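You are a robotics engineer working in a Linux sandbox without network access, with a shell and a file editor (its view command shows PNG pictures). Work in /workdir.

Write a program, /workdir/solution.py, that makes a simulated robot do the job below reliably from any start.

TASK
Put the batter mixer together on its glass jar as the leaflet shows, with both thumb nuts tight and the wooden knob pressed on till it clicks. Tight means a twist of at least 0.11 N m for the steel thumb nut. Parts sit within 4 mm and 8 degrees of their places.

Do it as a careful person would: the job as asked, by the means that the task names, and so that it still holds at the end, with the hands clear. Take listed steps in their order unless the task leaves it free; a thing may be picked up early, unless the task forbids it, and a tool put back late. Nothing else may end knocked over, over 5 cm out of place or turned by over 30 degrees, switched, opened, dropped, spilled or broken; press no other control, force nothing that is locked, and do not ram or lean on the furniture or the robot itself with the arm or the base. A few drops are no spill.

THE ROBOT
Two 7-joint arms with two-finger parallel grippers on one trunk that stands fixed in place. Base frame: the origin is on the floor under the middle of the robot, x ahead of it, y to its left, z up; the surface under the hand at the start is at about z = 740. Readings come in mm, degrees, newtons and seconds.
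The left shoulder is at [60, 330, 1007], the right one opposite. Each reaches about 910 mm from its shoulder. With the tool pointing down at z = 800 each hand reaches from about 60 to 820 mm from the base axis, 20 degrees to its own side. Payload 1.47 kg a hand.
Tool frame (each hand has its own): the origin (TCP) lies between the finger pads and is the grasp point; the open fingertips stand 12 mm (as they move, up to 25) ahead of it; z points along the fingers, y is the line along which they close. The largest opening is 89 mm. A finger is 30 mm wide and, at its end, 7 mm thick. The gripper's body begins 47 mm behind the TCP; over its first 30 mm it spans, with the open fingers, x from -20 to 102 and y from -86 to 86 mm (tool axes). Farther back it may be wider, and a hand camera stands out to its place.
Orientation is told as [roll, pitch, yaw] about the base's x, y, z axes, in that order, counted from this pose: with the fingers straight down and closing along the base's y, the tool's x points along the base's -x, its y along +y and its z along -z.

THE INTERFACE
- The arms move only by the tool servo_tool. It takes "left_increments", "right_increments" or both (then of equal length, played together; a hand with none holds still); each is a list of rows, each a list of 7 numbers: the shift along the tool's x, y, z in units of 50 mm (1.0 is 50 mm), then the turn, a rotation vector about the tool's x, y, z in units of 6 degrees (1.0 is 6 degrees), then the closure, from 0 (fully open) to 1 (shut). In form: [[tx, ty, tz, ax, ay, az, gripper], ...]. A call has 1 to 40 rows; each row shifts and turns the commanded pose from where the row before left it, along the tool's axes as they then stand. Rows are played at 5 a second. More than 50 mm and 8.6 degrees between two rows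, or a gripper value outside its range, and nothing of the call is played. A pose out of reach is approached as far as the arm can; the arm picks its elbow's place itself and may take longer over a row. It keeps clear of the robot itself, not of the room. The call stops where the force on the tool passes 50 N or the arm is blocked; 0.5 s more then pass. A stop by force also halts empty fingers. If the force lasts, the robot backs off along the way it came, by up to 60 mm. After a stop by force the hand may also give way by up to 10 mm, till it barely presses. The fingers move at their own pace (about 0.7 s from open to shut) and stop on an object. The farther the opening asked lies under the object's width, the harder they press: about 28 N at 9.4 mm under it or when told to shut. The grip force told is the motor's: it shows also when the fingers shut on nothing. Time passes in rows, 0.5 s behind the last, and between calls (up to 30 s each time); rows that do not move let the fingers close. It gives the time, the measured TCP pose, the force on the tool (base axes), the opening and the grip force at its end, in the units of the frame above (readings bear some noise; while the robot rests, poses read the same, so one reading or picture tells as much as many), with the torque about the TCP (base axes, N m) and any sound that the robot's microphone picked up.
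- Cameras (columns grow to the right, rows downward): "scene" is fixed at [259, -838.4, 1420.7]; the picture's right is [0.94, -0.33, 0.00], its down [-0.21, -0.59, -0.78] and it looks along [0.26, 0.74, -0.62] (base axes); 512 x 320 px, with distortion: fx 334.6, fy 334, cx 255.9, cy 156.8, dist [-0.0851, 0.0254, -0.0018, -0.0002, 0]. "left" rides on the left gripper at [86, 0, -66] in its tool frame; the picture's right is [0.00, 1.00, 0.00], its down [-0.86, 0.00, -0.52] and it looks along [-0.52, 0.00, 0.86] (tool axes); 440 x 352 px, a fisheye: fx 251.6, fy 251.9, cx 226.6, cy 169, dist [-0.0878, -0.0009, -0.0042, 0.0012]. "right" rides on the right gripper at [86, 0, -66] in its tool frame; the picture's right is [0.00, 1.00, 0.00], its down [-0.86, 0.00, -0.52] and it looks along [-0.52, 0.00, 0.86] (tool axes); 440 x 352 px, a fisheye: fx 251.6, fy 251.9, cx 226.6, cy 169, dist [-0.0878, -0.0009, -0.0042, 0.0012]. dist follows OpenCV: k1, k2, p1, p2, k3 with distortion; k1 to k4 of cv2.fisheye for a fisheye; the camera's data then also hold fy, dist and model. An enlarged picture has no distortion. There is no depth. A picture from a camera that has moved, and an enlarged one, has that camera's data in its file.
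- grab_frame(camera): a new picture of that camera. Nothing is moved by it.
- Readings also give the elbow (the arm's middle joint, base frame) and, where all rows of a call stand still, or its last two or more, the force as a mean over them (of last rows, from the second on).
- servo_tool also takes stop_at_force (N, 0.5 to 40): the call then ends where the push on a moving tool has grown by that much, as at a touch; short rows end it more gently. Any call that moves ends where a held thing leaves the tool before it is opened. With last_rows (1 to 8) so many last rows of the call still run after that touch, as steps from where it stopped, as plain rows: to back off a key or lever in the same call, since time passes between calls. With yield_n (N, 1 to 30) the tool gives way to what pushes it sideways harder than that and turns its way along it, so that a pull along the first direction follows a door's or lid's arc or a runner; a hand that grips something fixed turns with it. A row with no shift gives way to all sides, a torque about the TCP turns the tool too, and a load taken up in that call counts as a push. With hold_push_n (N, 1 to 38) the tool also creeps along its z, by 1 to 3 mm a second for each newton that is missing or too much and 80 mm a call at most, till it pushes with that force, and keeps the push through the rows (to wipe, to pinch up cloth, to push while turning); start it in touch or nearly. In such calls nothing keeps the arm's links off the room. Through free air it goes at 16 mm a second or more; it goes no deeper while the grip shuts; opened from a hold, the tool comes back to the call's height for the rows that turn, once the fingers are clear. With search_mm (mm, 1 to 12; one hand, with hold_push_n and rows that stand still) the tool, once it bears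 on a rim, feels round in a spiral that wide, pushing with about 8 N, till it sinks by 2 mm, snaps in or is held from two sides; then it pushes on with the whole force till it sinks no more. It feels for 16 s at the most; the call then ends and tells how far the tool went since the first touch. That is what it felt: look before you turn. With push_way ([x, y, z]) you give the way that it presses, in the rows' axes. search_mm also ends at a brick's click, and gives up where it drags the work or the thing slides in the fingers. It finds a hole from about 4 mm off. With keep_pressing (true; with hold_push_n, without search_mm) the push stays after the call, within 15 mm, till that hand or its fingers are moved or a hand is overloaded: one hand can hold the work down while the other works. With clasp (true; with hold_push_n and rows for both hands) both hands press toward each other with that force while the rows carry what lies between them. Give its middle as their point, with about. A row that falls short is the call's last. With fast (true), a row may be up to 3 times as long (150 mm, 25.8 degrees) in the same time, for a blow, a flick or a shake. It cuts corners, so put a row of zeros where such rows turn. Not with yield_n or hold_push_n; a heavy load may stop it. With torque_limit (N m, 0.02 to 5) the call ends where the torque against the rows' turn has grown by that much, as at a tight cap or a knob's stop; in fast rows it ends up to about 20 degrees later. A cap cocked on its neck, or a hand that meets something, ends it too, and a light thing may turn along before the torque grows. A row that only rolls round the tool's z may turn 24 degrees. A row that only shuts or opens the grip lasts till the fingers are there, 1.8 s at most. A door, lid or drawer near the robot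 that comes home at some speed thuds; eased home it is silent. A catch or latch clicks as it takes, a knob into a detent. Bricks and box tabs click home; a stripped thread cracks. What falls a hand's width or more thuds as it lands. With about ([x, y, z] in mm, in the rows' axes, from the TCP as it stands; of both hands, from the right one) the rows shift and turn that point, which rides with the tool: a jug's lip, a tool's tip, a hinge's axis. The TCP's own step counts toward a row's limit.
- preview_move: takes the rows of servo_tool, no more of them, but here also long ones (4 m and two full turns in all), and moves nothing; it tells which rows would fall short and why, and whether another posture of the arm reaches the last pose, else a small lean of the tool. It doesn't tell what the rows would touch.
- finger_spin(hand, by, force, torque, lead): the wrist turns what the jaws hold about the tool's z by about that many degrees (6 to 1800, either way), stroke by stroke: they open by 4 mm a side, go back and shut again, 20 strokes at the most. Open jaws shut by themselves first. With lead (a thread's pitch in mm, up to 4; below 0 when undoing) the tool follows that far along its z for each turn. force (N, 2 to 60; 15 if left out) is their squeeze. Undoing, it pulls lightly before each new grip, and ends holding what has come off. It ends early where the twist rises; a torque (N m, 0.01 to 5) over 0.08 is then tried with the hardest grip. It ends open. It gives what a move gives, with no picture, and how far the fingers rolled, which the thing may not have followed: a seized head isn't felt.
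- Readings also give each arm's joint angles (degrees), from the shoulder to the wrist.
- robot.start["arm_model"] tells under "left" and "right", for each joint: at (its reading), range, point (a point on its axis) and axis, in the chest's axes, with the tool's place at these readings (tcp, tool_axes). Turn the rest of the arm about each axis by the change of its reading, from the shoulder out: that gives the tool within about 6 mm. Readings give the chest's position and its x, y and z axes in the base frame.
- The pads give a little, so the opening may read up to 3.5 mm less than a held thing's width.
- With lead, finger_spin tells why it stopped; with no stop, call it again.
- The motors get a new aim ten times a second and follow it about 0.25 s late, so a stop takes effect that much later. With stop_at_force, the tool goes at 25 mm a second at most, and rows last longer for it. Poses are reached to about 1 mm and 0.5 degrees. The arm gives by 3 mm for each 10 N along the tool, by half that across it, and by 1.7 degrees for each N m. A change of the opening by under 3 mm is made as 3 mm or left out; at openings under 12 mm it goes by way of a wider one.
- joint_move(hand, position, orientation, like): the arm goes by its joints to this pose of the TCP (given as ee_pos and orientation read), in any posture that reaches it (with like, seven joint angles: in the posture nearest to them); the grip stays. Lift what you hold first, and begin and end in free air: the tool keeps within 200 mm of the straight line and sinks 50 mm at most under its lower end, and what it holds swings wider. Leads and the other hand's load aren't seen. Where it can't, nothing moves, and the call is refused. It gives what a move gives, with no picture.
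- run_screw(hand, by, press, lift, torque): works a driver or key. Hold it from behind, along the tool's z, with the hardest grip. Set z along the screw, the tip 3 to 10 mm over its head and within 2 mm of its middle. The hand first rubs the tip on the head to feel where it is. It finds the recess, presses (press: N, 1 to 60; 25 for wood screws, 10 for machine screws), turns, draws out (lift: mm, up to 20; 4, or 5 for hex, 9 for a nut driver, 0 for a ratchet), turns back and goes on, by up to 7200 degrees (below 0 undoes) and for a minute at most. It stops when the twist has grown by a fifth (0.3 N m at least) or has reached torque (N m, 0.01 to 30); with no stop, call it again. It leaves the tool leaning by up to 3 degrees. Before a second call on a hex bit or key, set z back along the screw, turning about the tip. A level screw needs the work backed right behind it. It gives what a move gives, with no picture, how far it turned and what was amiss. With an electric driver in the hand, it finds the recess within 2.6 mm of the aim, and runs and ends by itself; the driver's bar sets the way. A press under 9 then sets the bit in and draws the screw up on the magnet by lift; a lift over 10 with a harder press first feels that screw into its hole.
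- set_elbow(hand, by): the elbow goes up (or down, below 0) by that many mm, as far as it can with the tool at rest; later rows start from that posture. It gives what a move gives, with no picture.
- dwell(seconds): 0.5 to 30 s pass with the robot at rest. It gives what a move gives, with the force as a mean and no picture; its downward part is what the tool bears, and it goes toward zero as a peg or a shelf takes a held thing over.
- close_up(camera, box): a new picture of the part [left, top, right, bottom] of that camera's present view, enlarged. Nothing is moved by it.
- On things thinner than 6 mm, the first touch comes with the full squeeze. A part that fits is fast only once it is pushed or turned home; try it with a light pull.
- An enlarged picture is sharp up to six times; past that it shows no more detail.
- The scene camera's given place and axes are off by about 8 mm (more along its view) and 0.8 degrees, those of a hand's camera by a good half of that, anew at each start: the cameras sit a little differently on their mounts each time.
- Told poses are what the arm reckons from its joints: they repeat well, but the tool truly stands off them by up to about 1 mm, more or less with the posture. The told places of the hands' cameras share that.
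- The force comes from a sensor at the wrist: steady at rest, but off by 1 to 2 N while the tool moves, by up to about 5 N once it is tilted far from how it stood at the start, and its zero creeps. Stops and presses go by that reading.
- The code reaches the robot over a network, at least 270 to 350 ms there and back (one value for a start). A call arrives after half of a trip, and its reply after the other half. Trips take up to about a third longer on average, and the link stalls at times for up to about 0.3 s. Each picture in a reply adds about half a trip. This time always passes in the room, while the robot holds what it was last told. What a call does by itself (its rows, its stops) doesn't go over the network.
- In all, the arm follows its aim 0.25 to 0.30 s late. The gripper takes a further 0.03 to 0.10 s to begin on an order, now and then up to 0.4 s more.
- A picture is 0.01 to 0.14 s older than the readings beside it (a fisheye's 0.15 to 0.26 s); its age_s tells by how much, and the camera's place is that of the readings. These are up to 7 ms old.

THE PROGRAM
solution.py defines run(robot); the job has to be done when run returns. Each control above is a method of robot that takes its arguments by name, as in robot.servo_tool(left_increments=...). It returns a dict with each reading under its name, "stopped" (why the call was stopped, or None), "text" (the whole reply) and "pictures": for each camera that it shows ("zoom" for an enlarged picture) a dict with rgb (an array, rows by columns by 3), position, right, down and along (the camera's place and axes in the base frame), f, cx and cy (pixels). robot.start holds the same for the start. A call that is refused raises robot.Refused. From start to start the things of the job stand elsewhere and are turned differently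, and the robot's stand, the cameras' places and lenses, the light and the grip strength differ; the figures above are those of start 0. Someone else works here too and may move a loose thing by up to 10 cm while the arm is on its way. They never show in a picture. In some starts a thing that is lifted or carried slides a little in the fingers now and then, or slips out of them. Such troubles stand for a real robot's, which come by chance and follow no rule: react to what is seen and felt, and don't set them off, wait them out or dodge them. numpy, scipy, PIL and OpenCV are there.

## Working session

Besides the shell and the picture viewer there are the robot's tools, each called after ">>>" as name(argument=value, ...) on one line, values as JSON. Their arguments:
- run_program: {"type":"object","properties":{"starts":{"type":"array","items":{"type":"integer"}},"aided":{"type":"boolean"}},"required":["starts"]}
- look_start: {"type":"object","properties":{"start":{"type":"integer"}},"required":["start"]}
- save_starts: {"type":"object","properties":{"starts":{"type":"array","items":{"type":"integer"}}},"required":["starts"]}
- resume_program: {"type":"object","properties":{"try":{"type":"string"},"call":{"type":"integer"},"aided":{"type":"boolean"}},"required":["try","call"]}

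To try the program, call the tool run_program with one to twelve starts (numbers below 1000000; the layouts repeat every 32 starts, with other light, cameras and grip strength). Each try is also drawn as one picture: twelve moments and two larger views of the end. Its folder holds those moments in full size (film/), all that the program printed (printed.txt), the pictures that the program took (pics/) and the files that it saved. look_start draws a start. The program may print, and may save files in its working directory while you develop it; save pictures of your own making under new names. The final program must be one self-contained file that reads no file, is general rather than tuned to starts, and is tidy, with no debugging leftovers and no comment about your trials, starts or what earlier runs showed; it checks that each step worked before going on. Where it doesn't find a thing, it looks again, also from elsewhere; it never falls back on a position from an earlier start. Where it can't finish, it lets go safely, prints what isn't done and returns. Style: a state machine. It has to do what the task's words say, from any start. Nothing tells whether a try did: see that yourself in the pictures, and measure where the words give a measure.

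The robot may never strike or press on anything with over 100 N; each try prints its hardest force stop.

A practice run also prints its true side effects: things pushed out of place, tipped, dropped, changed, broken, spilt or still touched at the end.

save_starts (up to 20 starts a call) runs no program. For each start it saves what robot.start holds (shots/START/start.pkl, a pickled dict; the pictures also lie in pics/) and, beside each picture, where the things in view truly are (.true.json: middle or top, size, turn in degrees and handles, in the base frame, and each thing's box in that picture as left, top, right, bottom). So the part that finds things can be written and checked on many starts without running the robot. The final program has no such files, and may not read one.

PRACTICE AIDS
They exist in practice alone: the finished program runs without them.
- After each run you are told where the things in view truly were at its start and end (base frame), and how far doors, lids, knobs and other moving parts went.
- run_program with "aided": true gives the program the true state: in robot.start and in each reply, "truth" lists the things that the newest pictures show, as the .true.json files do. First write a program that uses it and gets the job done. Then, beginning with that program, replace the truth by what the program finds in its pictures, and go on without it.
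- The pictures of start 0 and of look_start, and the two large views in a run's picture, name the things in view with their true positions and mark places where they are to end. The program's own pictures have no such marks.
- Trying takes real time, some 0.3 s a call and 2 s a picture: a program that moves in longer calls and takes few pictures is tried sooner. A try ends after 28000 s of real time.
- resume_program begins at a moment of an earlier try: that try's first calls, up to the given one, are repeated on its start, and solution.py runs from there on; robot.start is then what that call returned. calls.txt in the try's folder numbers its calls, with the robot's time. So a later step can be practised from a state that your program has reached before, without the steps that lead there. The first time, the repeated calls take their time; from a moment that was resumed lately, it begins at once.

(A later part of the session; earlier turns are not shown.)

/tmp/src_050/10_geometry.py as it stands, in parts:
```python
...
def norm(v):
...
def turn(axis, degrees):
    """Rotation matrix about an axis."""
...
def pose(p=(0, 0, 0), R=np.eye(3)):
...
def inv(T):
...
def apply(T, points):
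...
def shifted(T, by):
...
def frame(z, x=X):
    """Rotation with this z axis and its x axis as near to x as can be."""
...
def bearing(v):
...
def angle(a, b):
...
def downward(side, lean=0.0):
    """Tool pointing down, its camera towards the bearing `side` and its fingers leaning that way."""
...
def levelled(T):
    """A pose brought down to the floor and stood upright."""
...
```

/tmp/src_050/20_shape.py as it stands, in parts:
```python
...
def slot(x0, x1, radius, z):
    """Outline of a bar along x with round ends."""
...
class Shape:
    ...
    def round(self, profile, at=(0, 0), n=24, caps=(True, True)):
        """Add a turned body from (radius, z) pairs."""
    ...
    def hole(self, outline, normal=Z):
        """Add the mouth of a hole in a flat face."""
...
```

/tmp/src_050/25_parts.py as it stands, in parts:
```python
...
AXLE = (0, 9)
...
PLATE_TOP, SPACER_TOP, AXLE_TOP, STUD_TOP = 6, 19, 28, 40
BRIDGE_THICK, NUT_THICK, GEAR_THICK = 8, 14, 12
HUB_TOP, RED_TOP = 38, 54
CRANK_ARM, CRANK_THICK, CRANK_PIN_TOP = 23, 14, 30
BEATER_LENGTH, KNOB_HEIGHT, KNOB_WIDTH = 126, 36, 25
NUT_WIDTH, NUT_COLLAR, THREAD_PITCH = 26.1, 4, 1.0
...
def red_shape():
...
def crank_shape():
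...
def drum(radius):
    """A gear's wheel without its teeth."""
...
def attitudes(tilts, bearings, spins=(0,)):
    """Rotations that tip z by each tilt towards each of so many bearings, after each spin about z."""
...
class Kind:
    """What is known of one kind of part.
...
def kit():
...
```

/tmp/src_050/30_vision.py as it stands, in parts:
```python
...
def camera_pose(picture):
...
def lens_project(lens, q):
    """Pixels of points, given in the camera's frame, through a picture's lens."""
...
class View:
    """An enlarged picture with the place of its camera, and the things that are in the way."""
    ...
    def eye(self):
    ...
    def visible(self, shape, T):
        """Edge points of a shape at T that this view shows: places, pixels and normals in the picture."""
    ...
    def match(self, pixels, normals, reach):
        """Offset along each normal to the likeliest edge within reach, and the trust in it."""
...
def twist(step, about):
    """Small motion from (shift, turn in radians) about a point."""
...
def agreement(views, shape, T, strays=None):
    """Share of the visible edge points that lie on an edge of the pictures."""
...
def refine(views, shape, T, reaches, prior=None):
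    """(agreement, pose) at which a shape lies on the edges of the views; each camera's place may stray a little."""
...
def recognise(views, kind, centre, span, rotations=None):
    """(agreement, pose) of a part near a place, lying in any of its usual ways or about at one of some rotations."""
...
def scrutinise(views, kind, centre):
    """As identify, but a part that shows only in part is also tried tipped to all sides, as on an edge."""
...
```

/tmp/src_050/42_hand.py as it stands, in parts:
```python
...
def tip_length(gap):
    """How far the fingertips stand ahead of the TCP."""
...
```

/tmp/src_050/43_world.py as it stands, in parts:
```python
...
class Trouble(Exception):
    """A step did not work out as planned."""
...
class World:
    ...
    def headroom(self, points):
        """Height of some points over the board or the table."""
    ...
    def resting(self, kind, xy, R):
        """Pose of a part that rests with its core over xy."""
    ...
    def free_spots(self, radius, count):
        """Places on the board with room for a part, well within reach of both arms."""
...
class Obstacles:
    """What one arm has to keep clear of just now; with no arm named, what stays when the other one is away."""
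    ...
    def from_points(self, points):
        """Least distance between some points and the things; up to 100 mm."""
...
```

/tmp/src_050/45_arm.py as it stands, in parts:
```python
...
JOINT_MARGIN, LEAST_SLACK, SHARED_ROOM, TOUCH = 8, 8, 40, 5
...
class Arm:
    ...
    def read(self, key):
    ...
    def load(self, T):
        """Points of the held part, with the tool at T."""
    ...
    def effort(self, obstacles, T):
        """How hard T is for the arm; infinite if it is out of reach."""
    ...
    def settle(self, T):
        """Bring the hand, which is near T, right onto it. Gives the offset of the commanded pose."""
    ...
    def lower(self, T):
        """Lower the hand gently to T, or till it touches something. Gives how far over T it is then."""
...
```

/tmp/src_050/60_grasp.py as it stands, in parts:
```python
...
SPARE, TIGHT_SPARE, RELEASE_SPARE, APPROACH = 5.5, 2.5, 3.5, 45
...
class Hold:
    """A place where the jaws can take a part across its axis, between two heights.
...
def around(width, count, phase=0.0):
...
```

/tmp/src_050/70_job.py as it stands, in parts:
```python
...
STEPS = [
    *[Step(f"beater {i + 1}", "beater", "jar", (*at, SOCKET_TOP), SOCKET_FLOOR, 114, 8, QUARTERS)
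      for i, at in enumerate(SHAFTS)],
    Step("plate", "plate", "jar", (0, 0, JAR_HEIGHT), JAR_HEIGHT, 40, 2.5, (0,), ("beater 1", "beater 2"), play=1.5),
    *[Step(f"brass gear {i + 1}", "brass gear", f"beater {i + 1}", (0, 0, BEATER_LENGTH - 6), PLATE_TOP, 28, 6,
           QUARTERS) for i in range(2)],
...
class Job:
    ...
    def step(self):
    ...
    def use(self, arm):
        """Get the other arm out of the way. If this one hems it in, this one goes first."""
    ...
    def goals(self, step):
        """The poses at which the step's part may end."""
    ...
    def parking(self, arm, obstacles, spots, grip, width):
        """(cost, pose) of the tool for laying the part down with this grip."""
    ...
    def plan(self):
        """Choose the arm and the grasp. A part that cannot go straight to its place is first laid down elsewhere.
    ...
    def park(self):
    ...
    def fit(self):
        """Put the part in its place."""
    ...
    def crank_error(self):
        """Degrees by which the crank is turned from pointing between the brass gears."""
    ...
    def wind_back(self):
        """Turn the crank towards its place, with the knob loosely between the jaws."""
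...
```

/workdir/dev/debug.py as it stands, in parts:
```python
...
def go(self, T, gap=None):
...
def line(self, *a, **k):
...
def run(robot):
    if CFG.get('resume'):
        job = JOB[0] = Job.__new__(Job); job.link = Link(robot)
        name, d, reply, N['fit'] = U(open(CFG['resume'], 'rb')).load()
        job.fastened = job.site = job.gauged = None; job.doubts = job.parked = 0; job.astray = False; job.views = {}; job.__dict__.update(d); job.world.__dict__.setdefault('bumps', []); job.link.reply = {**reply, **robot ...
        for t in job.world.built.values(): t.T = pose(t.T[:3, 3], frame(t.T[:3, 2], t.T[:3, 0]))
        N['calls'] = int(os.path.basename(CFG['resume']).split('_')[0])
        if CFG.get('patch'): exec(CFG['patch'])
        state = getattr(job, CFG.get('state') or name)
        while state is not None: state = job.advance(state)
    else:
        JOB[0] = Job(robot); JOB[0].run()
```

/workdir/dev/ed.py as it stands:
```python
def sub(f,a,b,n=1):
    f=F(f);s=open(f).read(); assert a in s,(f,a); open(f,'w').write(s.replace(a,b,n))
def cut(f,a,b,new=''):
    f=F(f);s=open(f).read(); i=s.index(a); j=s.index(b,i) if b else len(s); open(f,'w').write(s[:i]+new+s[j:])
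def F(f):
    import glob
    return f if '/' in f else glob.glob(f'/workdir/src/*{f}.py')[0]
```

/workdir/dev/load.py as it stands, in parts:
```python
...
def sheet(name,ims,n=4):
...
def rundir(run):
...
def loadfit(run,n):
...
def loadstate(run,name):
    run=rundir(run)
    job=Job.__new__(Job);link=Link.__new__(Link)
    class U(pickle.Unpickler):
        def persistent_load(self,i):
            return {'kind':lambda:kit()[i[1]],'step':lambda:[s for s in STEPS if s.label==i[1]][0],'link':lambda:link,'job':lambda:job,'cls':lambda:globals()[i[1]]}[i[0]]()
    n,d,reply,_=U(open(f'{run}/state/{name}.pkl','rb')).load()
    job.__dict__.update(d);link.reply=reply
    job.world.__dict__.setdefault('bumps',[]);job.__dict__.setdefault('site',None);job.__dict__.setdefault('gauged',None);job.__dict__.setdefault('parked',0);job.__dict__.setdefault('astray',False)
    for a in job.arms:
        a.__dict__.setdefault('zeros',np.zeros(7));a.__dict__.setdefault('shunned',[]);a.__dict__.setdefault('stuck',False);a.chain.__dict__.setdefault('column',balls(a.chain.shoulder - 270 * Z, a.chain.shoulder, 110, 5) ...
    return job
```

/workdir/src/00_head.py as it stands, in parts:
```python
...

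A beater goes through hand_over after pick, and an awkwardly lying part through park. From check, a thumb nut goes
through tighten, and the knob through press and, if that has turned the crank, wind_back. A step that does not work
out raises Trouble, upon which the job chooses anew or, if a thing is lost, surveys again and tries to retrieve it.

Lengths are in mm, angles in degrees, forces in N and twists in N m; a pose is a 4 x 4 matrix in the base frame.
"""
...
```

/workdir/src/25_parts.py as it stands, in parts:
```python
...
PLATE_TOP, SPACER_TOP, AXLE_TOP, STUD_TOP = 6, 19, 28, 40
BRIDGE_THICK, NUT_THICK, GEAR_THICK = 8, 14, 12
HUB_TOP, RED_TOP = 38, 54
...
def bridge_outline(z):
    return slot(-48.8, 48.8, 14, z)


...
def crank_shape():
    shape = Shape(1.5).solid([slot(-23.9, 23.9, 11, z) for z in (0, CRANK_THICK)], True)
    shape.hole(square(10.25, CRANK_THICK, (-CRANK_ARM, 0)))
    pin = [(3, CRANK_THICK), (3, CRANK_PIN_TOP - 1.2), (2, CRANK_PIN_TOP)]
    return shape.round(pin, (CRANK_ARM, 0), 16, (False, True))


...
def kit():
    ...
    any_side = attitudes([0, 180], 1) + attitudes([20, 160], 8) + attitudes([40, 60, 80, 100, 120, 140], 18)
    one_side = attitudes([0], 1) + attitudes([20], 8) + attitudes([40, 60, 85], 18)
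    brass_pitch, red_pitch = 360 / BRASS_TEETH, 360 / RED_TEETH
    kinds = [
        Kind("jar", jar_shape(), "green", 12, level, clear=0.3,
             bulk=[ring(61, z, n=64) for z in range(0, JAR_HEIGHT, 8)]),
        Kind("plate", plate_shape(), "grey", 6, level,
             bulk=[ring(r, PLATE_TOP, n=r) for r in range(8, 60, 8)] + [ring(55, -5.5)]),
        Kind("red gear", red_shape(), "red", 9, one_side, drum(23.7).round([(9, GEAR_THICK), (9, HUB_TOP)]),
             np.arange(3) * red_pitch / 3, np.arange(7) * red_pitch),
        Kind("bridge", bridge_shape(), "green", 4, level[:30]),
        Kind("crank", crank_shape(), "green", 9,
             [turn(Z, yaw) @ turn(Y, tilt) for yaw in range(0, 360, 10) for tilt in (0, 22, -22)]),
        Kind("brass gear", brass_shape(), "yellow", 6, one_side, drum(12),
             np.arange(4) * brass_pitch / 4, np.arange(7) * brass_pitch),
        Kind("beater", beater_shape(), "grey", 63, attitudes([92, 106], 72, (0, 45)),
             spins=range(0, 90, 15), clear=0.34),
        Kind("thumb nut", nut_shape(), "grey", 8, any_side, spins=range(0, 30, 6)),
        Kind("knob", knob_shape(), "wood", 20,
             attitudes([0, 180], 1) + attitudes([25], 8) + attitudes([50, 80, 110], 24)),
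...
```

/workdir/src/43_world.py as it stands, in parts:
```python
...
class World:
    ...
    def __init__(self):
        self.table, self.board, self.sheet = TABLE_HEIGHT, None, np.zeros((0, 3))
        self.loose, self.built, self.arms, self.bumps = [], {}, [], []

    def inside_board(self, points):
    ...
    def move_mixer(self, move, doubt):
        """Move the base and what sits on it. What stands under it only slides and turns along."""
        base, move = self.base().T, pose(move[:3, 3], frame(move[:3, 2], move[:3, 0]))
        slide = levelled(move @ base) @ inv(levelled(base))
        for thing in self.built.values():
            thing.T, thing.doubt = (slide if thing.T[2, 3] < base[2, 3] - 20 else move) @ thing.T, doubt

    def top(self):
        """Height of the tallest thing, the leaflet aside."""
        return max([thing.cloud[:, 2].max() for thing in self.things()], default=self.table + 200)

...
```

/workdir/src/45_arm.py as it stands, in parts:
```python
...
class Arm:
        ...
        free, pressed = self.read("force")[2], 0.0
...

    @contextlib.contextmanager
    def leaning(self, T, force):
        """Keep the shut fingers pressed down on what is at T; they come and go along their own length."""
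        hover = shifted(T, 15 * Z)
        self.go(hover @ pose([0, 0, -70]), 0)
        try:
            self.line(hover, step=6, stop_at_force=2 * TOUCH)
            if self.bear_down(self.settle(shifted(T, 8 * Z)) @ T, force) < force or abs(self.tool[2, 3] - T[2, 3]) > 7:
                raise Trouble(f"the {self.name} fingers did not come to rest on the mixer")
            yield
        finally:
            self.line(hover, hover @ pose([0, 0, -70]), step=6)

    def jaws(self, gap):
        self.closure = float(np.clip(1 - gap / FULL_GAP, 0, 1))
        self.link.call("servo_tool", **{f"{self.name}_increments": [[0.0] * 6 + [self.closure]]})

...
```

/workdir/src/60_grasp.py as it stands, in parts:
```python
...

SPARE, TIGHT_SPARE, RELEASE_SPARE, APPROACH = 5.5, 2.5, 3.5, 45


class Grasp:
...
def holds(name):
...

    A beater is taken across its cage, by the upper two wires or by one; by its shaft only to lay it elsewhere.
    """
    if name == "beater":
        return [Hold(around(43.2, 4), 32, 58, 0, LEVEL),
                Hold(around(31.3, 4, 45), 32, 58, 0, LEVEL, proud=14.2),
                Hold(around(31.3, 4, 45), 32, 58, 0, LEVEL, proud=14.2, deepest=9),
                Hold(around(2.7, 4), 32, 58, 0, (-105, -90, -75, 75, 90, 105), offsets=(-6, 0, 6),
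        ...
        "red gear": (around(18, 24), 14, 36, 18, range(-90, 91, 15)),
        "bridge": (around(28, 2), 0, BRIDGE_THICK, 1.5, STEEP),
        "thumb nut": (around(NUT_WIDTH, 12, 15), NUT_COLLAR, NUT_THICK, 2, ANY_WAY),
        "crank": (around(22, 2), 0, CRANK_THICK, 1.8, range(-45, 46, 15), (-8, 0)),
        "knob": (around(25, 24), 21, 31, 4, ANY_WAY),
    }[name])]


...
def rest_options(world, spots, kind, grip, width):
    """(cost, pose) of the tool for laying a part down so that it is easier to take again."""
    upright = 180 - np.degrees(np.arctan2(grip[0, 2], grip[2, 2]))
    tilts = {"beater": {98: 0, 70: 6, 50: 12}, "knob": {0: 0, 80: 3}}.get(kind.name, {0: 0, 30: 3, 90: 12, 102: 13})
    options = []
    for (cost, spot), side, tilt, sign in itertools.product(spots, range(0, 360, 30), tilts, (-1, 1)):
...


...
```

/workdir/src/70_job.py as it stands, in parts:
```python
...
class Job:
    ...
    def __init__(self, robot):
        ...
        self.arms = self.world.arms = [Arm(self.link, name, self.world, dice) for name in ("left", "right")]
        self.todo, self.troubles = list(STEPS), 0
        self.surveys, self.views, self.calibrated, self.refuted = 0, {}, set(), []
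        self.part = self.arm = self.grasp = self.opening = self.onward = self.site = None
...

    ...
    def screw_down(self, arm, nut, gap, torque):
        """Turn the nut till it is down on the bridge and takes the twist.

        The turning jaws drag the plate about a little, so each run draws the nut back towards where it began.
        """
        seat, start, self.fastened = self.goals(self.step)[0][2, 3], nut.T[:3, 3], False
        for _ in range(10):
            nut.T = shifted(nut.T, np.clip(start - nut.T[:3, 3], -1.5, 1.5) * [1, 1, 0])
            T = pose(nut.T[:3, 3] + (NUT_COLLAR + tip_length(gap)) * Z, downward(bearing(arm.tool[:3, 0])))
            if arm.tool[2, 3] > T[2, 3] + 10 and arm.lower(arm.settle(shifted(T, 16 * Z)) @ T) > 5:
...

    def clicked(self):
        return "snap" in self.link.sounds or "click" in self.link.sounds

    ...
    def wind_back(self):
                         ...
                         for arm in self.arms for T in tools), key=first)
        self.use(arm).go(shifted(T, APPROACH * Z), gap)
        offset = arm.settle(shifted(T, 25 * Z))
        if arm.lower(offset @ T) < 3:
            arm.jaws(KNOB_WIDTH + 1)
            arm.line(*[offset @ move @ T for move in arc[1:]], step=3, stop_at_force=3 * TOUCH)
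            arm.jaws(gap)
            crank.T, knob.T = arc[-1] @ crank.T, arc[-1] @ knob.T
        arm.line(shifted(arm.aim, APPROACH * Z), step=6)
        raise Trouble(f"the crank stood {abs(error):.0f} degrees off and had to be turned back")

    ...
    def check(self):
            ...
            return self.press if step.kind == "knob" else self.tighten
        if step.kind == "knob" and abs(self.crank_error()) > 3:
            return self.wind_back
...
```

View /workdir/runs/050_start117/film.png

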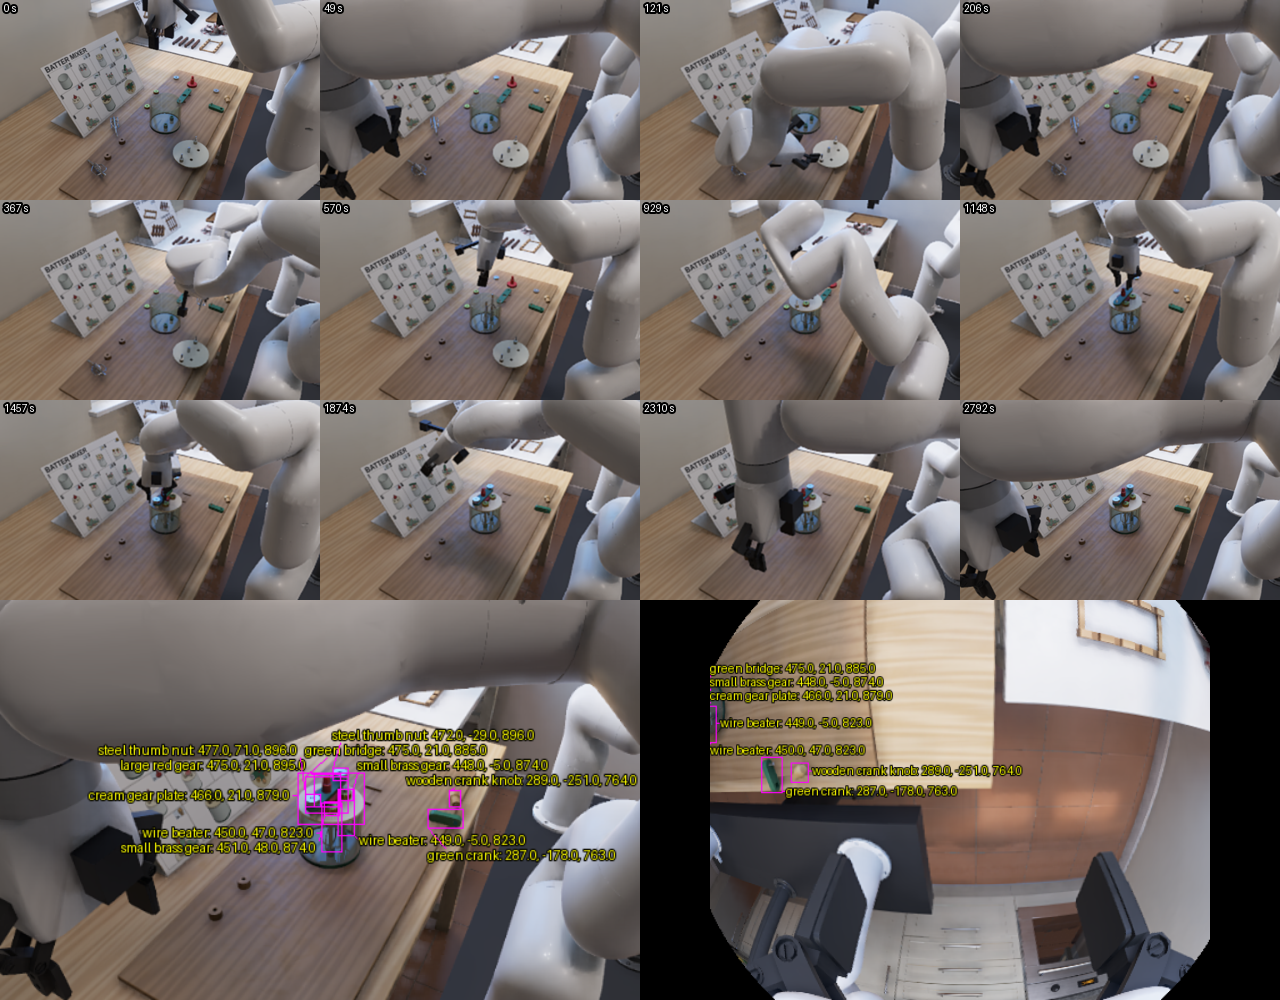

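```bash
cd /workdir && ls runs/050_start117 && ls runs/050_start117/pics | tail -30 | tr '\n' ' ' && tail -50 runs/050_start117/calls.txt | cut -c1-150
```

```text
calls.txt
film
film.png
pics
printed.txt
solution.py
972_zoom.json 972_zoom.png 974_zoom.json 974_zoom.png 976_zoom.json 976_zoom.png 978_zoom.json 978_zoom.png 980_zoom.json 980_zoom.png 982_zoom.json 982_zoom.png 984_zoom.json 984_zoom.png 985_zoom.json 985_zoom.png 987_zoom.json 987_zoom.png 988_zoom.json 988_zoom.png 992_zoom.json 992_zoom.png 993_zoom.json 993_zoom.png 995_zoom.json 995_zoom.png 996_zoom.json 996_zoom.png 999_zoom.json 999_zoom.png 1076 2685.4 s servo_tool
1077 2689.2 s joint_move
1078 2691.3 s servo_tool
1079 2692.5 s servo_tool
1080 2692.8 s close_up
1081 2701.4 s servo_tool
1082 2704.1 s servo_tool
1083 2704.3 s close_up
1084 2706.9 s servo_tool
1085 2707.2 s close_up
1086 2709.4 s servo_tool
1087 2709.7 s close_up
1088 2713.1 s servo_tool
1089 2713.4 s close_up
1090 2715.6 s servo_tool
1091 2715.8 s close_up
1092 2718.4 s servo_tool
1093 2718.7 s close_up
1094 2721.9 s servo_tool
1095 2722.2 s close_up
1096 2724.9 s servo_tool
1097 2725.2 s close_up
1098 2727.3 s servo_tool
1099 2727.6 s close_up
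1100 2734.5 s servo_tool
1101 2736.7 s servo_tool
1102 2737.0 s close_up
1103 2739.6 s servo_tool
1104 2739.9 s close_up
1105 2742.1 s servo_tool
1106 2742.4 s close_up
1107 2744.6 s servo_tool
1108 2744.8 s close_up
1109 2747.2 s servo_tool
1110 2747.5 s close_up
1111 2750.1 s servo_tool
1112 2750.3 s close_up
1113 2761.5 s servo_tool
1114 2761.8 s close_up
1115 2764.4 s servo_tool
1116 2767.5 s joint_move
1117 2769.7 s servo_tool
1118 2770.0 s close_up
1119 2777.2 s servo_tool
1120 2777.5 s close_up
1121 2780.7 s servo_tool
1122 2780.9 s close_up
1123 2785.8 s servo_tool
1124 2790.7 s servo_tool
1125 2791.9 s servo_tool
```

```bash
cd /workdir && export OMP_NUM_THREADS=1 && cat >> dev/load.py <<'E'
def picview(run,n):
    """A View from a picture of a run's pics folder (told camera, no correction)."""
    d=rundir(run); j=json.load(open(f'{d}/pics/{n:03d}_zoom.json')); j['rgb']=cv2.imread(f'{d}/pics/{n:03d}_zoom.png')[:,:,::-1].copy()
    return View(j,'left',camera_pose(j),np.eye(4))
def pics_of(run,point,maxr=70):
    out=[]
    for f in glob.glob(rundir(run)+'/pics/*_zoom.json'):
        n=int(os.path.basename(f).split('_')[0]); j=json.load(open(f)); q=apply(inv(camera_pose(j)),point)
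        if q[2]>0:
            u=lens_project({k:j[k] for k in ('f','cx','cy')},q); 
            w=j.get('width',440); h=j.get('height',440)
            if abs(u[0]-w/2)<w/4 and abs(u[1]-h/2)<h/4 and w/2/j['f']*q[2]<maxr: out.append(n)
    return sorted(out)
E
cat > /tmp/t4.py <<'E'
exec(open('/workdir/dev/load.py').read())
print(json.load(open('/workdir/runs/050_start117/pics/999_zoom.json')))
ns=pics_of('050_start117',[287,-178,763],90); print(ns)
sheet('/workdir/dev/m.png',[cv2.resize(picview('050_start117',n).rgb,(300,300)) for n in ns[-8:]],4)
E
python3 /tmp/t4.py
```

```text
{'position': [401.7, 409.6, 1159.2], 'right': [0.0028, -1.0, -0.0005], 'down': [-0.8323, -0.0027, 0.5543], 'along': [-0.5542, -0.0011, -0.8323], 'f': 487.0, 'cx': 351.6, 'cy': 371.1, 'age_s': 0.209}
[707, 709, 722, 766, 768, 770, 775, 811, 813, 815, 817, 852, 858, 861, 864, 899, 940, 942, 944, 949, 984, 987, 992, 995, 1031, 1036, 1043, 1078, 1091, 1097, 1135, 1140, 1142, 1147, 1182, 1186, 1188, 1190]
```

View /workdir/dev/m.png

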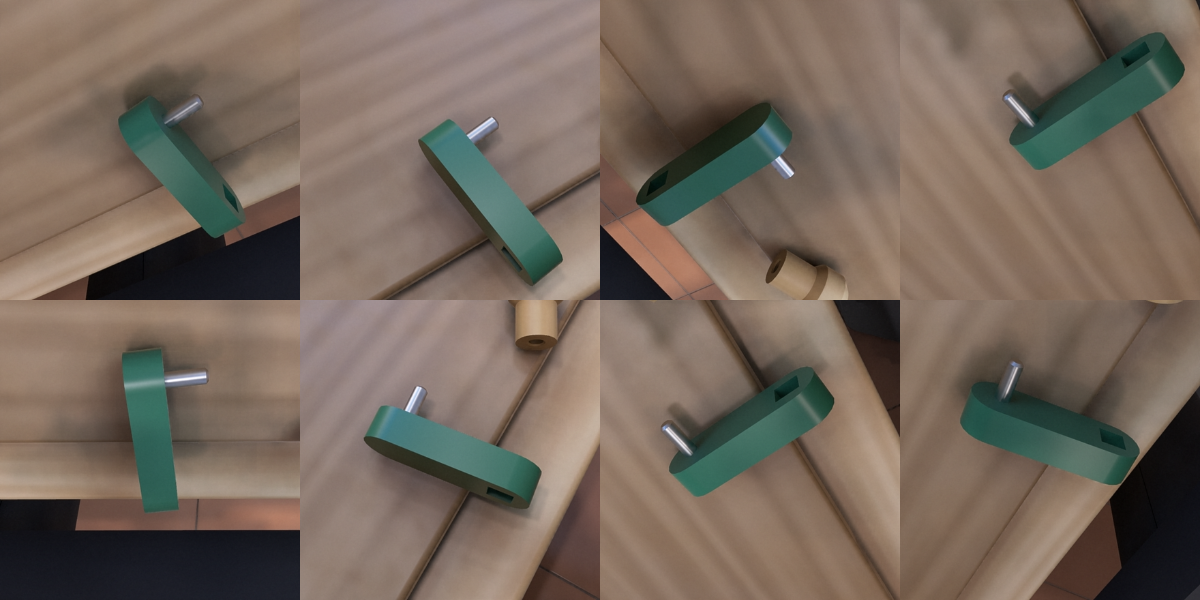

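```bash
cd /workdir && export OMP_NUM_THREADS=1 && cat > /tmp/e1.py <<'E'
exec(open('/workdir/dev/ed.py').read())
# parts
sub('parts','''    shape.hole(square(10.25, CRANK_THICK, (-CRANK_ARM, 0)))
''','''    shape.hole(square(10.25, CRANK_THICK, (-CRANK_ARM, 0))).hole(square(10.25, 0, (-CRANK_ARM, 0)), -Z)
''')
sub('parts','''        Kind("red gear", red_shape(), "red", 9, one_side, drum(23.7).round([(9, GEAR_THICK), (9, HUB_TOP)]),
             np.arange(3) * red_pitch / 3, np.arange(7) * red_pitch),''','''        Kind("red gear", red_shape(), "red", 9, one_side + attitudes([115], 24),
             drum(23.7).round([(9, GEAR_THICK), (9, HUB_TOP)]), np.arange(3) * red_pitch / 3, np.arange(7) * red_pitch),''')
sub('parts','''        Kind("crank", crank_shape(), "green", 9,
             [turn(Z, yaw) @ turn(Y, tilt) for yaw in range(0, 360, 10) for tilt in (0, 22, -22)]),''',
'''        Kind("crank", crank_shape(), "green", 9, [turn(Z, yaw) @ turn(Y, tilt) @ turn(X, roll) for yaw in range(0, 360, 10)
             for tilt, roll in ((0, 0), (22, 0), (-22, 0), (0, 90), (0, -90), (-16, 180))]),''')
sub('parts','''BRIDGE_THICK, NUT_THICK, GEAR_THICK = 8, 14, 12''','''BRIDGE_WIDTH, BRIDGE_THICK, NUT_THICK, GEAR_THICK = 28, 8, 14, 12''')
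sub('parts','''slot(-48.8, 48.8, 14, z)''','''slot(-48.8, 48.8, BRIDGE_WIDTH / 2, z)''')
# grasps
sub('grasp','''    A beater is taken across its cage, by the upper two wires or by one; by its shaft only to lay it elsewhere.
    """''','''    A beater is taken across its cage, by the upper two wires or by one; by its shaft only to lay it elsewhere.
    The crank is taken by its two ends only to turn it over.
    """
    if name == "crank":
        return [Hold(around(22, 2), 0, CRANK_THICK, 1.8, range(-45, 46, 15), (-8, 0)),
                Hold(around(69.8, 2, 90), 0, CRANK_THICK, np.inf, range(-165, 181, 15), weakness=3)]''')
sub('grasp','''        "crank": (around(22, 2), 0, CRANK_THICK, 1.8, range(-45, 46, 15), (-8, 0)),
''','')
sub('grasp','''(around(28, 2), 0, BRIDGE_THICK''','''(around(BRIDGE_WIDTH, 2), 0, BRIDGE_THICK''')
# twist
sub('world','''        self.loose, self.built, self.arms, self.bumps = [], {}, [], []
''','''        self.loose, self.built, self.arms, self.bumps, self.twist = [], {}, [], [], 0.0
''')
sub('world','''        """Move the base and what sits on it. What stands under it only slides and turns along."""
        base, move = self.base().T, pose(move[:3, 3], frame(move[:3, 2], move[:3, 0]))
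        slide = levelled(move @ base) @ inv(levelled(base))
''','''        """Move the base and what sits on it. What stands under it only slides and turns along.

        Small turns of the plate are turns on the jar; they add up to its twist.
        """
        base, move = self.base().T, pose(move[:3, 3], frame(move[:3, 2], move[:3, 0]))
        slide = levelled(move @ base) @ inv(levelled(base))
        on_jar = "plate" in self.built and not self.base().doubt and abs(bearing(slide[:3, 0])) < 8
        self.twist = self.twist + bearing(slide[:3, 0]) if on_jar else 0.0
''')
sub('arm','''    def jaws(self, gap):
''','''    @contextlib.contextmanager
    def astride(self, T, gap):
        """Keep the open jaws down at T; they come and go from above. Yields the offset of the commanded pose."""
        self.go(shifted(T, APPROACH * Z), gap)
        offset = self.settle(shifted(T, 25 * Z))
        try:
            if self.lower(offset @ T) > 3:
                raise Trouble(f"the {self.name} fingers met something on their way down")
            yield offset
            self.jaws(gap)
        finally:
            self.line(shifted(self.aim, APPROACH * Z), step=6)

    def jaws(self, gap):
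''')
sub('job','''        self.use(arm).go(shifted(T, APPROACH * Z), gap)
        offset = arm.settle(shifted(T, 25 * Z))
        if arm.lower(offset @ T) < 3:
            arm.jaws(KNOB_WIDTH + 1)
            arm.line(*[offset @ move @ T for move in arc[1:]], step=3, stop_at_force=3 * TOUCH)
            arm.jaws(gap)
            crank.T, knob.T = arc[-1] @ crank.T, arc[-1] @ knob.T
        arm.line(shifted(arm.aim, APPROACH * Z), step=6)
''','''        with self.use(arm).astride(T, gap) as offset:
            arm.jaws(KNOB_WIDTH + 1)
            arm.line(*[offset @ move @ T for move in arc[1:]], step=3, stop_at_force=3 * TOUCH)
            crank.T, knob.T = arc[-1] @ crank.T, arc[-1] @ knob.T
''')
sub('job','''        """Turn the nut till it is down on the bridge and takes the twist.

        The turning jaws drag the plate about a little, so each run draws the nut back towards where it began.
        """
        seat, start, self.fastened = self.goals(self.step)[0][2, 3], nut.T[:3, 3], False
        for _ in range(10):
            nut.T = shifted(nut.T, np.clip(start - nut.T[:3, 3], -1.5, 1.5) * [1, 1, 0])
''','''        """Turn the nut till it is down on the bridge and takes the twist."""
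        seat, self.fastened = self.goals(self.step)[0][2, 3], False
        for _ in range(10):
''')
sub('job','''    def clicked(self):''','''    def square_up(self):
        """Turn the plate back, which the tightening has twisted on the jar, by shutting the jaws square on the bridge."""
        self.squarings += 1
        square, obstacles = self.world.built["plate"].T @ pose(R=turn(Z, -self.world.twist)), Obstacles(self.world, None)
        tools = [square @ pose([*AXLE, SPACER_TOP + 2.5 + tip_length(BRIDGE_WIDTH)], downward(side)) for side in (0, 180)]
        _, self.arm, T = min(((arm.effort(obstacles, T), arm, T) for arm in self.arms for T in tools), key=first)
        with self.use(self.arm).astride(T, BRIDGE_WIDTH + 2 * SPARE):
            self.arm.jaws(0)
        return self.check

    def clicked(self):''')
sub('job','''        if step.kind == "knob" and abs(self.crank_error()) > 3:''','''        if step.kind == "thumb nut" and abs(self.world.twist) > 1.5 and self.squarings < 4:
            return self.square_up
        if step.kind == "knob" and abs(self.crank_error()) > 3:''')
sub('job','''        self.todo, self.troubles = list(STEPS), 0
''','''        self.todo, self.troubles, self.squarings = list(STEPS), 0, 0
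''')
sub('head','''A beater goes through hand_over after pick, and an awkwardly lying part through park. From check, a thumb nut goes
through tighten, and the knob through press and, if that has turned the crank, wind_back. A step that does not work
out raises Trouble, upon which the job chooses anew or, if a thing is lost, surveys again and tries to retrieve it.
''','''A beater goes through hand_over after pick, and an awkwardly lying part through park. From check, a thumb nut goes
through tighten and, if that has twisted the plate, square_up; the knob through press and, if that has turned the
crank, wind_back. A step that does not work out raises Trouble, upon which the job chooses anew or, if a thing is
lost, surveys again and tries to retrieve it.
''')
sub('/workdir/dev/debug.py','''job.doubts = job.parked = 0;''','''job.doubts = job.parked = job.squarings = 0;''')
sub('/workdir/dev/debug.py','''job.world.__dict__.setdefault('bumps', []);''','''job.world.__dict__.setdefault('bumps', []); job.world.__dict__.setdefault('twist', 0.0);''')
sub('/workdir/dev/load.py','''job.world.__dict__.setdefault('bumps',[]);''','''job.world.__dict__.setdefault('bumps',[]);job.world.__dict__.setdefault('twist',0.0);job.__dict__.setdefault('squarings',0);''')
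E
python3 /tmp/e1.py; cat > /tmp/t5.py <<'E'
exec(open('/workdir/dev/load.py').read())
kind=kit()['crank']
for a,b in ((707,709),(766,768),(1182,1186),(1188,1190)):
    V=[picview('050_start117',n) for n in (a,b)]; t=time.time()
    s,T=scrutinise(V,kind,np.array([290,-175,765.])); print(f'{s:.2f}',apply(T,kind.core),T[:3,2],T[:3,0],f'{time.time()-t:.1f}s')
E
python3 /tmp/t5.py
cat > /tmp/t6.py <<'E'
exec(open('/workdir/dev/load.py').read())
import sys
def settle_pose(name,R):
    tilt=angle(R[:,2],Z)
    ax=np.cross(Z,R[:,2]); ax=ax if norm(ax)>1e-6 else X
    if name=='crank': to=0 if tilt<56 else 90 if tilt<118 else tilt
    elif name=='red gear': to=0 if tilt<60 else 117
    elif name=='knob': to=0 if tilt<25 else 80 if tilt<150 else 180
    else: to=0 if tilt<50 else 90 if tilt<112 else 180
    return turn(ax,to-tilt)@R
cases={'crank':[turn(X,90),turn(X,-90),turn(Y,-16)@turn(X,180)],'red gear':[turn(Y,117)],'knob':[turn(Y,180)]}
rng=np.random.default_rng(int(sys.argv[1]))
for name in sys.argv[2:]:
  name=name.replace('_',' ')
  fs=sorted(glob.glob('/workdir/runs/048_start104/state/*_plan.pkl'),key=lambda s:int(os.path.basename(s).split('_')[0]))
  f=[os.path.basename(f)[:-4] for f in fs if loadstate('048_start104',os.path.basename(f)[:-4]).step.kind==name][0]
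  for R0 in cases[name]:
    for rep in range(3):
        job=loadstate('048_start104',f); part,world=job.part,job.world
        while True:
            xy=apply(world.board,[rng.uniform(-160,160),rng.uniform(-400,400),0])[:2]
            part.T=world.resting(part.kind,xy,turn(Z,rng.uniform(0,360))@R0)
            if Obstacles(world,None,part).from_points(part.cloud)>15: break
        out=f'{name} {xy} tilt {angle(R0[:,2],Z):.0f}:'
        for k in range(4):
            t=time.time(); job.gauged=None; job.part=part
            try: job.plan()
            except Trouble as e: out+=f' !! {e}'; break
            T=part.T@job.grasp.T
            out+=f' [{job.onward.__name__} {job.arm.name[0]} lean {angle(T[:3,2],-Z):.0f} pitch {angle(job.grasp.T[:3,2],-Z):.0f} w {job.grasp.width:.0f} gc {job.grasp.cost:.1f} {time.time()-t:.0f}s'
            if job.onward!=job.park: out+=']'; break
            c,S=job.parking(job.arm,Obstacles(world,None,part),world.free_spots(part.kind.radius,3),inv(job.grasp.T),job.grasp.width)
            P=S@inv(job.grasp.T); out+=f' -> {angle(P[:3,2],Z):.0f} drop {world.headroom(apply(P,part.kind.cloud)).min():.0f}]'
            part.T=world.resting(part.kind,apply(P,part.kind.core)[:2],settle_pose(name,P[:3,:3]))
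        print(out,flush=True)
E
(python3 /tmp/t6.py 1 crank > /tmp/o1 2>&1 &  python3 /tmp/t6.py 2 red_gear knob > /tmp/o2 2>&1; wait); cat /tmp/o1 /tmp/o2
```

```text
0.39 [ 311.34 -170.2   761.7 ] [ 0.1   0.08 -0.99] [ 0.99 -0.06  0.1 ] 1.0s
0.47 [ 285.28 -174.53  765.21] [ 0.13 -0.99  0.  ] [ 0.99  0.13 -0.03] 0.9s
0.42 [ 285.85 -174.71  761.95] [ 0.13 -0.99  0.04] [ 0.99  0.13 -0.  ] 0.9s
0.37 [ 282.16 -170.7   767.91] [-0.09  1.   -0.01] [0.99 0.09 0.09] 1.0s
crank [448.82 329.6 ] tilt 90: [park l lean 15 pitch 75 w 70 gc 5.0 4s -> 30 drop 0] [fit r lean 0 pitch 0 w 22 gc 2.5 1s]
crank [ 589.49 -181.07] tilt 90: [park r lean 15 pitch 75 w 70 gc 5.0 3s -> 30 drop 0] [fit l lean 0 pitch 0 w 22 gc 2.5 1s]
crank [ 550.65 -103.24] tilt 90: [park r lean 15 pitch 105 w 70 gc 4.6 3s -> 90 drop 0] [park l lean 15 pitch 75 w 70 gc 5.0 7s -> 30 drop 0] [fit r lean 0 pitch 0 w 22 gc 2.5 1s]
crank [294.13 171.77] tilt 90: [park l lean 15 pitch 75 w 70 gc 5.0 9s -> 30 drop 0] [fit r lean 0 pitch 0 w 22 gc 2.5 2s]
crank [390.77 199.87] tilt 90: [park r lean 15 pitch 75 w 70 gc 5.0 9s -> 30 drop 0] [fit l lean 0 pitch 0 w 22 gc 2.5 1s]
crank [ 431.28 -323.57] tilt 90: [park r lean 15 pitch 75 w 70 gc 5.0 5s -> 30 drop 0] [fit r lean 0 pitch 0 w 22 gc 2.9 1s]
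crank [ 351.09 -221.09] tilt 164: [park r lean 47 pitch 135 w 70 gc 9.3 1s -> 102 drop 4] [park r lean 15 pitch 75 w 70 gc 5.0 8s -> 30 drop 0] [fit l lean 0 pitch 0 w 22 gc 2.9 1s]
crank [ 374.73 -302.38] tilt 164: [park l lean 47 pitch 135 w 70 gc 9.3 1s -> 102 drop 4] [park r lean 15 pitch 75 w 70 gc 5.0 8s -> 30 drop 0] [fit l lean 0 pitch 0 w 22 gc 2.5 1s]
crank [ 451.33 -338.08] tilt 164: [park l lean 47 pitch 135 w 70 gc 9.3 1s -> 102 drop 4] [park r lean 15 pitch 75 w 70 gc 5.0 8s -> 30 drop 0] [fit l lean 0 pitch 0 w 22 gc 2.5 1s]
red gear [ 369.65 -192.12] tilt 117: [park r lean 42 pitch 75 w 18 gc 4.9 3s -> 30 drop 0] [fit r lean 0 pitch 0 w 18 gc 1.3 6s]
red gear [ 346.4  -386.83] tilt 117: [park l lean 42 pitch 75 w 18 gc 4.9 2s -> 30 drop 0] [fit l lean 0 pitch 0 w 18 gc 1.3 7s]
red gear [423.86 104.62] tilt 117: [park r lean 42 pitch 75 w 18 gc 4.9 2s -> 30 drop 0] [fit l lean 0 pitch 0 w 18 gc 1.3 7s]
knob [487.63 343.24] tilt 180: !! no grasp reaches the knob
knob [ 411.41 -281.04] tilt 180: !! no grasp reaches the knob
knob [448.66 282.19] tilt 180: !! no grasp reaches the knob
```

```bash
cd /workdir && export OMP_NUM_THREADS=1 && cat > /tmp/e1.py <<'E'
exec(open('/workdir/dev/ed.py').read())
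sub('grasp','''    tilts = {"beater": {98: 0, 70: 6, 50: 12}, "knob": {0: 0, 80: 3}}.get(kind.name, {0: 0, 30: 3, 90: 12, 102: 13})
''','''    tilts = REST_TILTS.get(kind.name, {0: 0, 30: 3, 90: 12, 102: 13})
''')
sub('grasp','''SPARE, TIGHT_SPARE, RELEASE_SPARE, APPROACH = 5.5, 2.5, 3.5, 45
''','''SPARE, TIGHT_SPARE, RELEASE_SPARE, APPROACH = 5.5, 2.5, 3.5, 45
REST_TILTS = {"beater": {98: 0, 70: 6, 50: 12}, "knob": {0: 0, 80: 3, 102: 9}}
''')
sub('grasp','''for laying a part down so that it is easier to take again."""''','''for laying a part down so that it is easier to take again.

    Each tilt at which it may be let go has its cost; it drops from there into the nearest way of lying.
    """''')
E
python3 /tmp/e1.py; cat > /tmp/t7.py <<'E'
exec(open('/workdir/dev/load.py').read())
import re
for run in sorted(glob.glob('/workdir/runs/04[3-8]_start*')):
    if not os.path.exists(run+'/log.txt'): continue
    for l in open(run+'/log.txt'):
        m=re.match(r'\s+fit(\d+) identify . (crank|red gear) a=',l)
        if m and os.path.exists(f'{run}/fit/{int(m[1]):03d}.pkl'):
            V,kind,x,a,score,T=loadfit(os.path.basename(run),int(m[1]))
            s,S=recognise(V,kind,x,*a)
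            d=norm(apply(S,kind.core)-apply(T,kind.core)); r=angle(S[:3,2],T[:3,2])
            print(f'{os.path.basename(run)} {m[1]} {m[2]} {score:.2f}->{s:.2f} d {d:.1f} r {r:.0f}' if d>0.7 or r>2 or s<score-0.04 else '.',end='\n' if d>0.7 or r>2 or s<score-0.04 else '',flush=True)
E
(python3 /tmp/t6.py 2 knob > /tmp/o1 2>&1 &  python3 /tmp/t7.py > /tmp/o2 2>&1; wait); cat /tmp/o1 /tmp/o2
```

```text
knob [ 369.65 -192.12] tilt 180: [park r lean 45 pitch 135 w 25 gc 3.9 8s -> 102 drop 2] [fit r lean 35 pitch 45 w 25 gc 1.7 10s]
knob [314.93  49.07] tilt 180: [park l lean 45 pitch 135 w 25 gc 3.9 7s -> 102 drop 2] [fit r lean 35 pitch 45 w 25 gc 1.7 10s]
knob [ 346.4  -386.83] tilt 180: [park l lean 45 pitch 135 w 25 gc 3.9 5s -> 102 drop 2] [fit r lean 35 pitch 45 w 25 gc 1.7 10s]
...044_start69 102 crank 0.81->0.72 d 3.8 r 180
..............044_start84 126 crank 0.84->0.87 d 4.0 r 180
.......048_start103 112 crank 0.86->0.86 d 4.1 r 180
048_start103 115 crank 0.08->0.07 d 1.8 r 165
048_start103 118 crank 0.10->0.11 d 6.7 r 174
048_start103 121 crank 0.28->0.27 d 4.0 r 0
.048_start103 128 crank 0.26->0.22 d 17.9 r 18
048_start103 132 crank 0.34->0.31 d 16.4 r 1
......048_start104 122 crank 0.02->0.04 d 12.9 r 169
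............
```

```bash
cd /workdir && export OMP_NUM_THREADS=1 && cat > /tmp/t7.py <<'E'
exec(open('/workdir/dev/load.py').read())
import re
name=sys.argv[1]; H={'crank':CRANK_THICK,'thumb nut':NUT_COLLAR+NUT_THICK}[name]
def tot(V,shape,T):
    n=sum(len(v.visible(shape,T)[0]) for v in V); return agreement(V,shape,T)*(n+10),n
rows=[]
for run in sorted(glob.glob('/workdir/runs/04[0-9]_start*')):
    if not os.path.exists(run+'/log.txt'): continue
    for l in open(run+'/log.txt'):
        m=re.match(r'\s+fit(\d+) (identify|scrutinise) . '+name+r' a=(\S+)',l)
        if m and float(m[3])>0.42 and os.path.exists(f'{run}/fit/{int(m[1]):03d}.pkl'):
            V,kind,x,a,score,T=loadfit(os.path.basename(run),int(m[1]))
            s2,F=refine(V,kind.shape,T@pose([0,0,H],turn(X,180)),(0.8,0.5,0.3))
            (h1,n1),(h2,n2)=tot(V,kind.shape,T),tot(V,kind.shape,F)
            rows.append(((h1-0.25*n1)-(h2-0.25*n2),os.path.basename(run),m[1],f'{score:.2f} {s2:.2f} h {h1:.0f}/{n1} {h2:.0f}/{n2} tilt {angle(T[:3,2],Z):.0f} z {apply(T,kind.core)[2]:.0f}'))
rows.sort()
for r in rows[:12]: print(f'{r[0]:.1f}',*r[1:])
print(len(rows),np.round([r[0] for r in rows]))
E
(python3 /tmp/t7.py crank > /tmp/o1 2>&1 &  python3 /tmp/t7.py "thumb nut" > /tmp/o2 2>&1; wait); cat /tmp/o1 /tmp/o2
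```

```text
-15.4 048_start104 123 0.77 0.77 h 152/520 141/416 tilt 0 z 762
-2.1 049_start3 201 0.45 0.47 h 49/99 51/100 tilt 18 z 879
-1.2 049_start3 200 0.49 0.49 h 65/125 66/125 tilt 13 z 888
-1.1 049_start3 229 0.52 0.52 h 51/89 52/90 tilt 21 z 880
-0.9 044_start93 119 0.82 0.81 h 269/473 253/404 tilt 17 z 758
-0.2 049_start3 199 0.49 0.49 h 69/135 70/135 tilt 17 z 888
-0.2 049_start2 149 0.49 0.50 h 30/52 30/51 tilt 11 z 879
-0.2 049_start3 213 0.51 0.51 h 53/94 53/93 tilt 22 z 881
-0.1 049_start3 223 0.49 0.48 h 46/85 46/86 tilt 24 z 879
-0.0 049_start3 216 0.48 0.48 h 51/97 51/97 tilt 27 z 880
-0.0 049_start3 214 0.46 0.46 h 12/16 12/16 tilt 1 z 876
0.0 049_start3 190 0.50 0.50 h 53/97 53/97 tilt 31 z 879
60 [-15.  -2.  -1.  -1.  -1.  -0.  -0.  -0.  -0.  -0.  -0.   0.   0.   0.   0.   0.   3.   4.   4.   7.   7.   8.   8.  14.  17.  17.  19.  22.  22.  22.  24.  28.  28.
  29.  29.  30.  30.  30.  30.  31.  31.  32.  32.  32.  34.  34.  37.  38.  38.  39.  40.  43.  43.  43.  44.  47.  51.  52.  53.  57.]
-21.4 049_start7 150 0.55 0.58 h 187/388 216/421 tilt 90 z 765
-0.6 049_start7 154 0.62 0.52 h 167/307 195/416 tilt 0 z 756
-0.0 049_start7 103 0.45 0.45 h 10/12 10/12 tilt 22 z 871
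0.3 049_start7 118 0.60 0.60 h 20/24 20/23 tilt 70 z 874
6.0 049_start7 102 0.66 0.51 h 68/229 85/324 tilt 0 z 893
6.6 049_start7 128 0.53 0.52 h 171/352 154/308 tilt 90 z 765
7.5 044_start69 101 0.74 0.43 h 76/309 97/423 tilt 0 z 760
8.4 049_start7 122 0.53 0.50 h 172/443 154/403 tilt 90 z 766
8.5 049_start7 140 0.61 0.60 h 201/358 185/325 tilt 90 z 765
9.3 044_start80 111 0.65 0.62 h 224/362 208/333 tilt 90 z 754
9.6 048_start105 109 0.76 0.47 h 86/294 106/413 tilt 1 z 760
10.1 049_start7 120 0.61 0.43 h 119/229 149/387 tilt 0 z 893
80 [-21.  -1.  -0.   0.   6.   7.   7.   8.   8.   9.  10.  10.  11.  11.  13.  15.  16.  16.  17.  17.  17.  19.  19.  19.  20.  20.  20.  21.  21.  22.  22.  23.  24.
  25.  26.  26.  26.  26.  26.  27.  27.  27.  28.  28.  28.  28.  29.  31.  31.  31.  32.  32.  32.  32.  33.  33.  33.  33.  36.  36.  36.  37.  37.  38.  39.  40.
  40.  41.  42.  42.  42.  44.  45.  46.  47.  48.  49.  50.  52.  56.]
```

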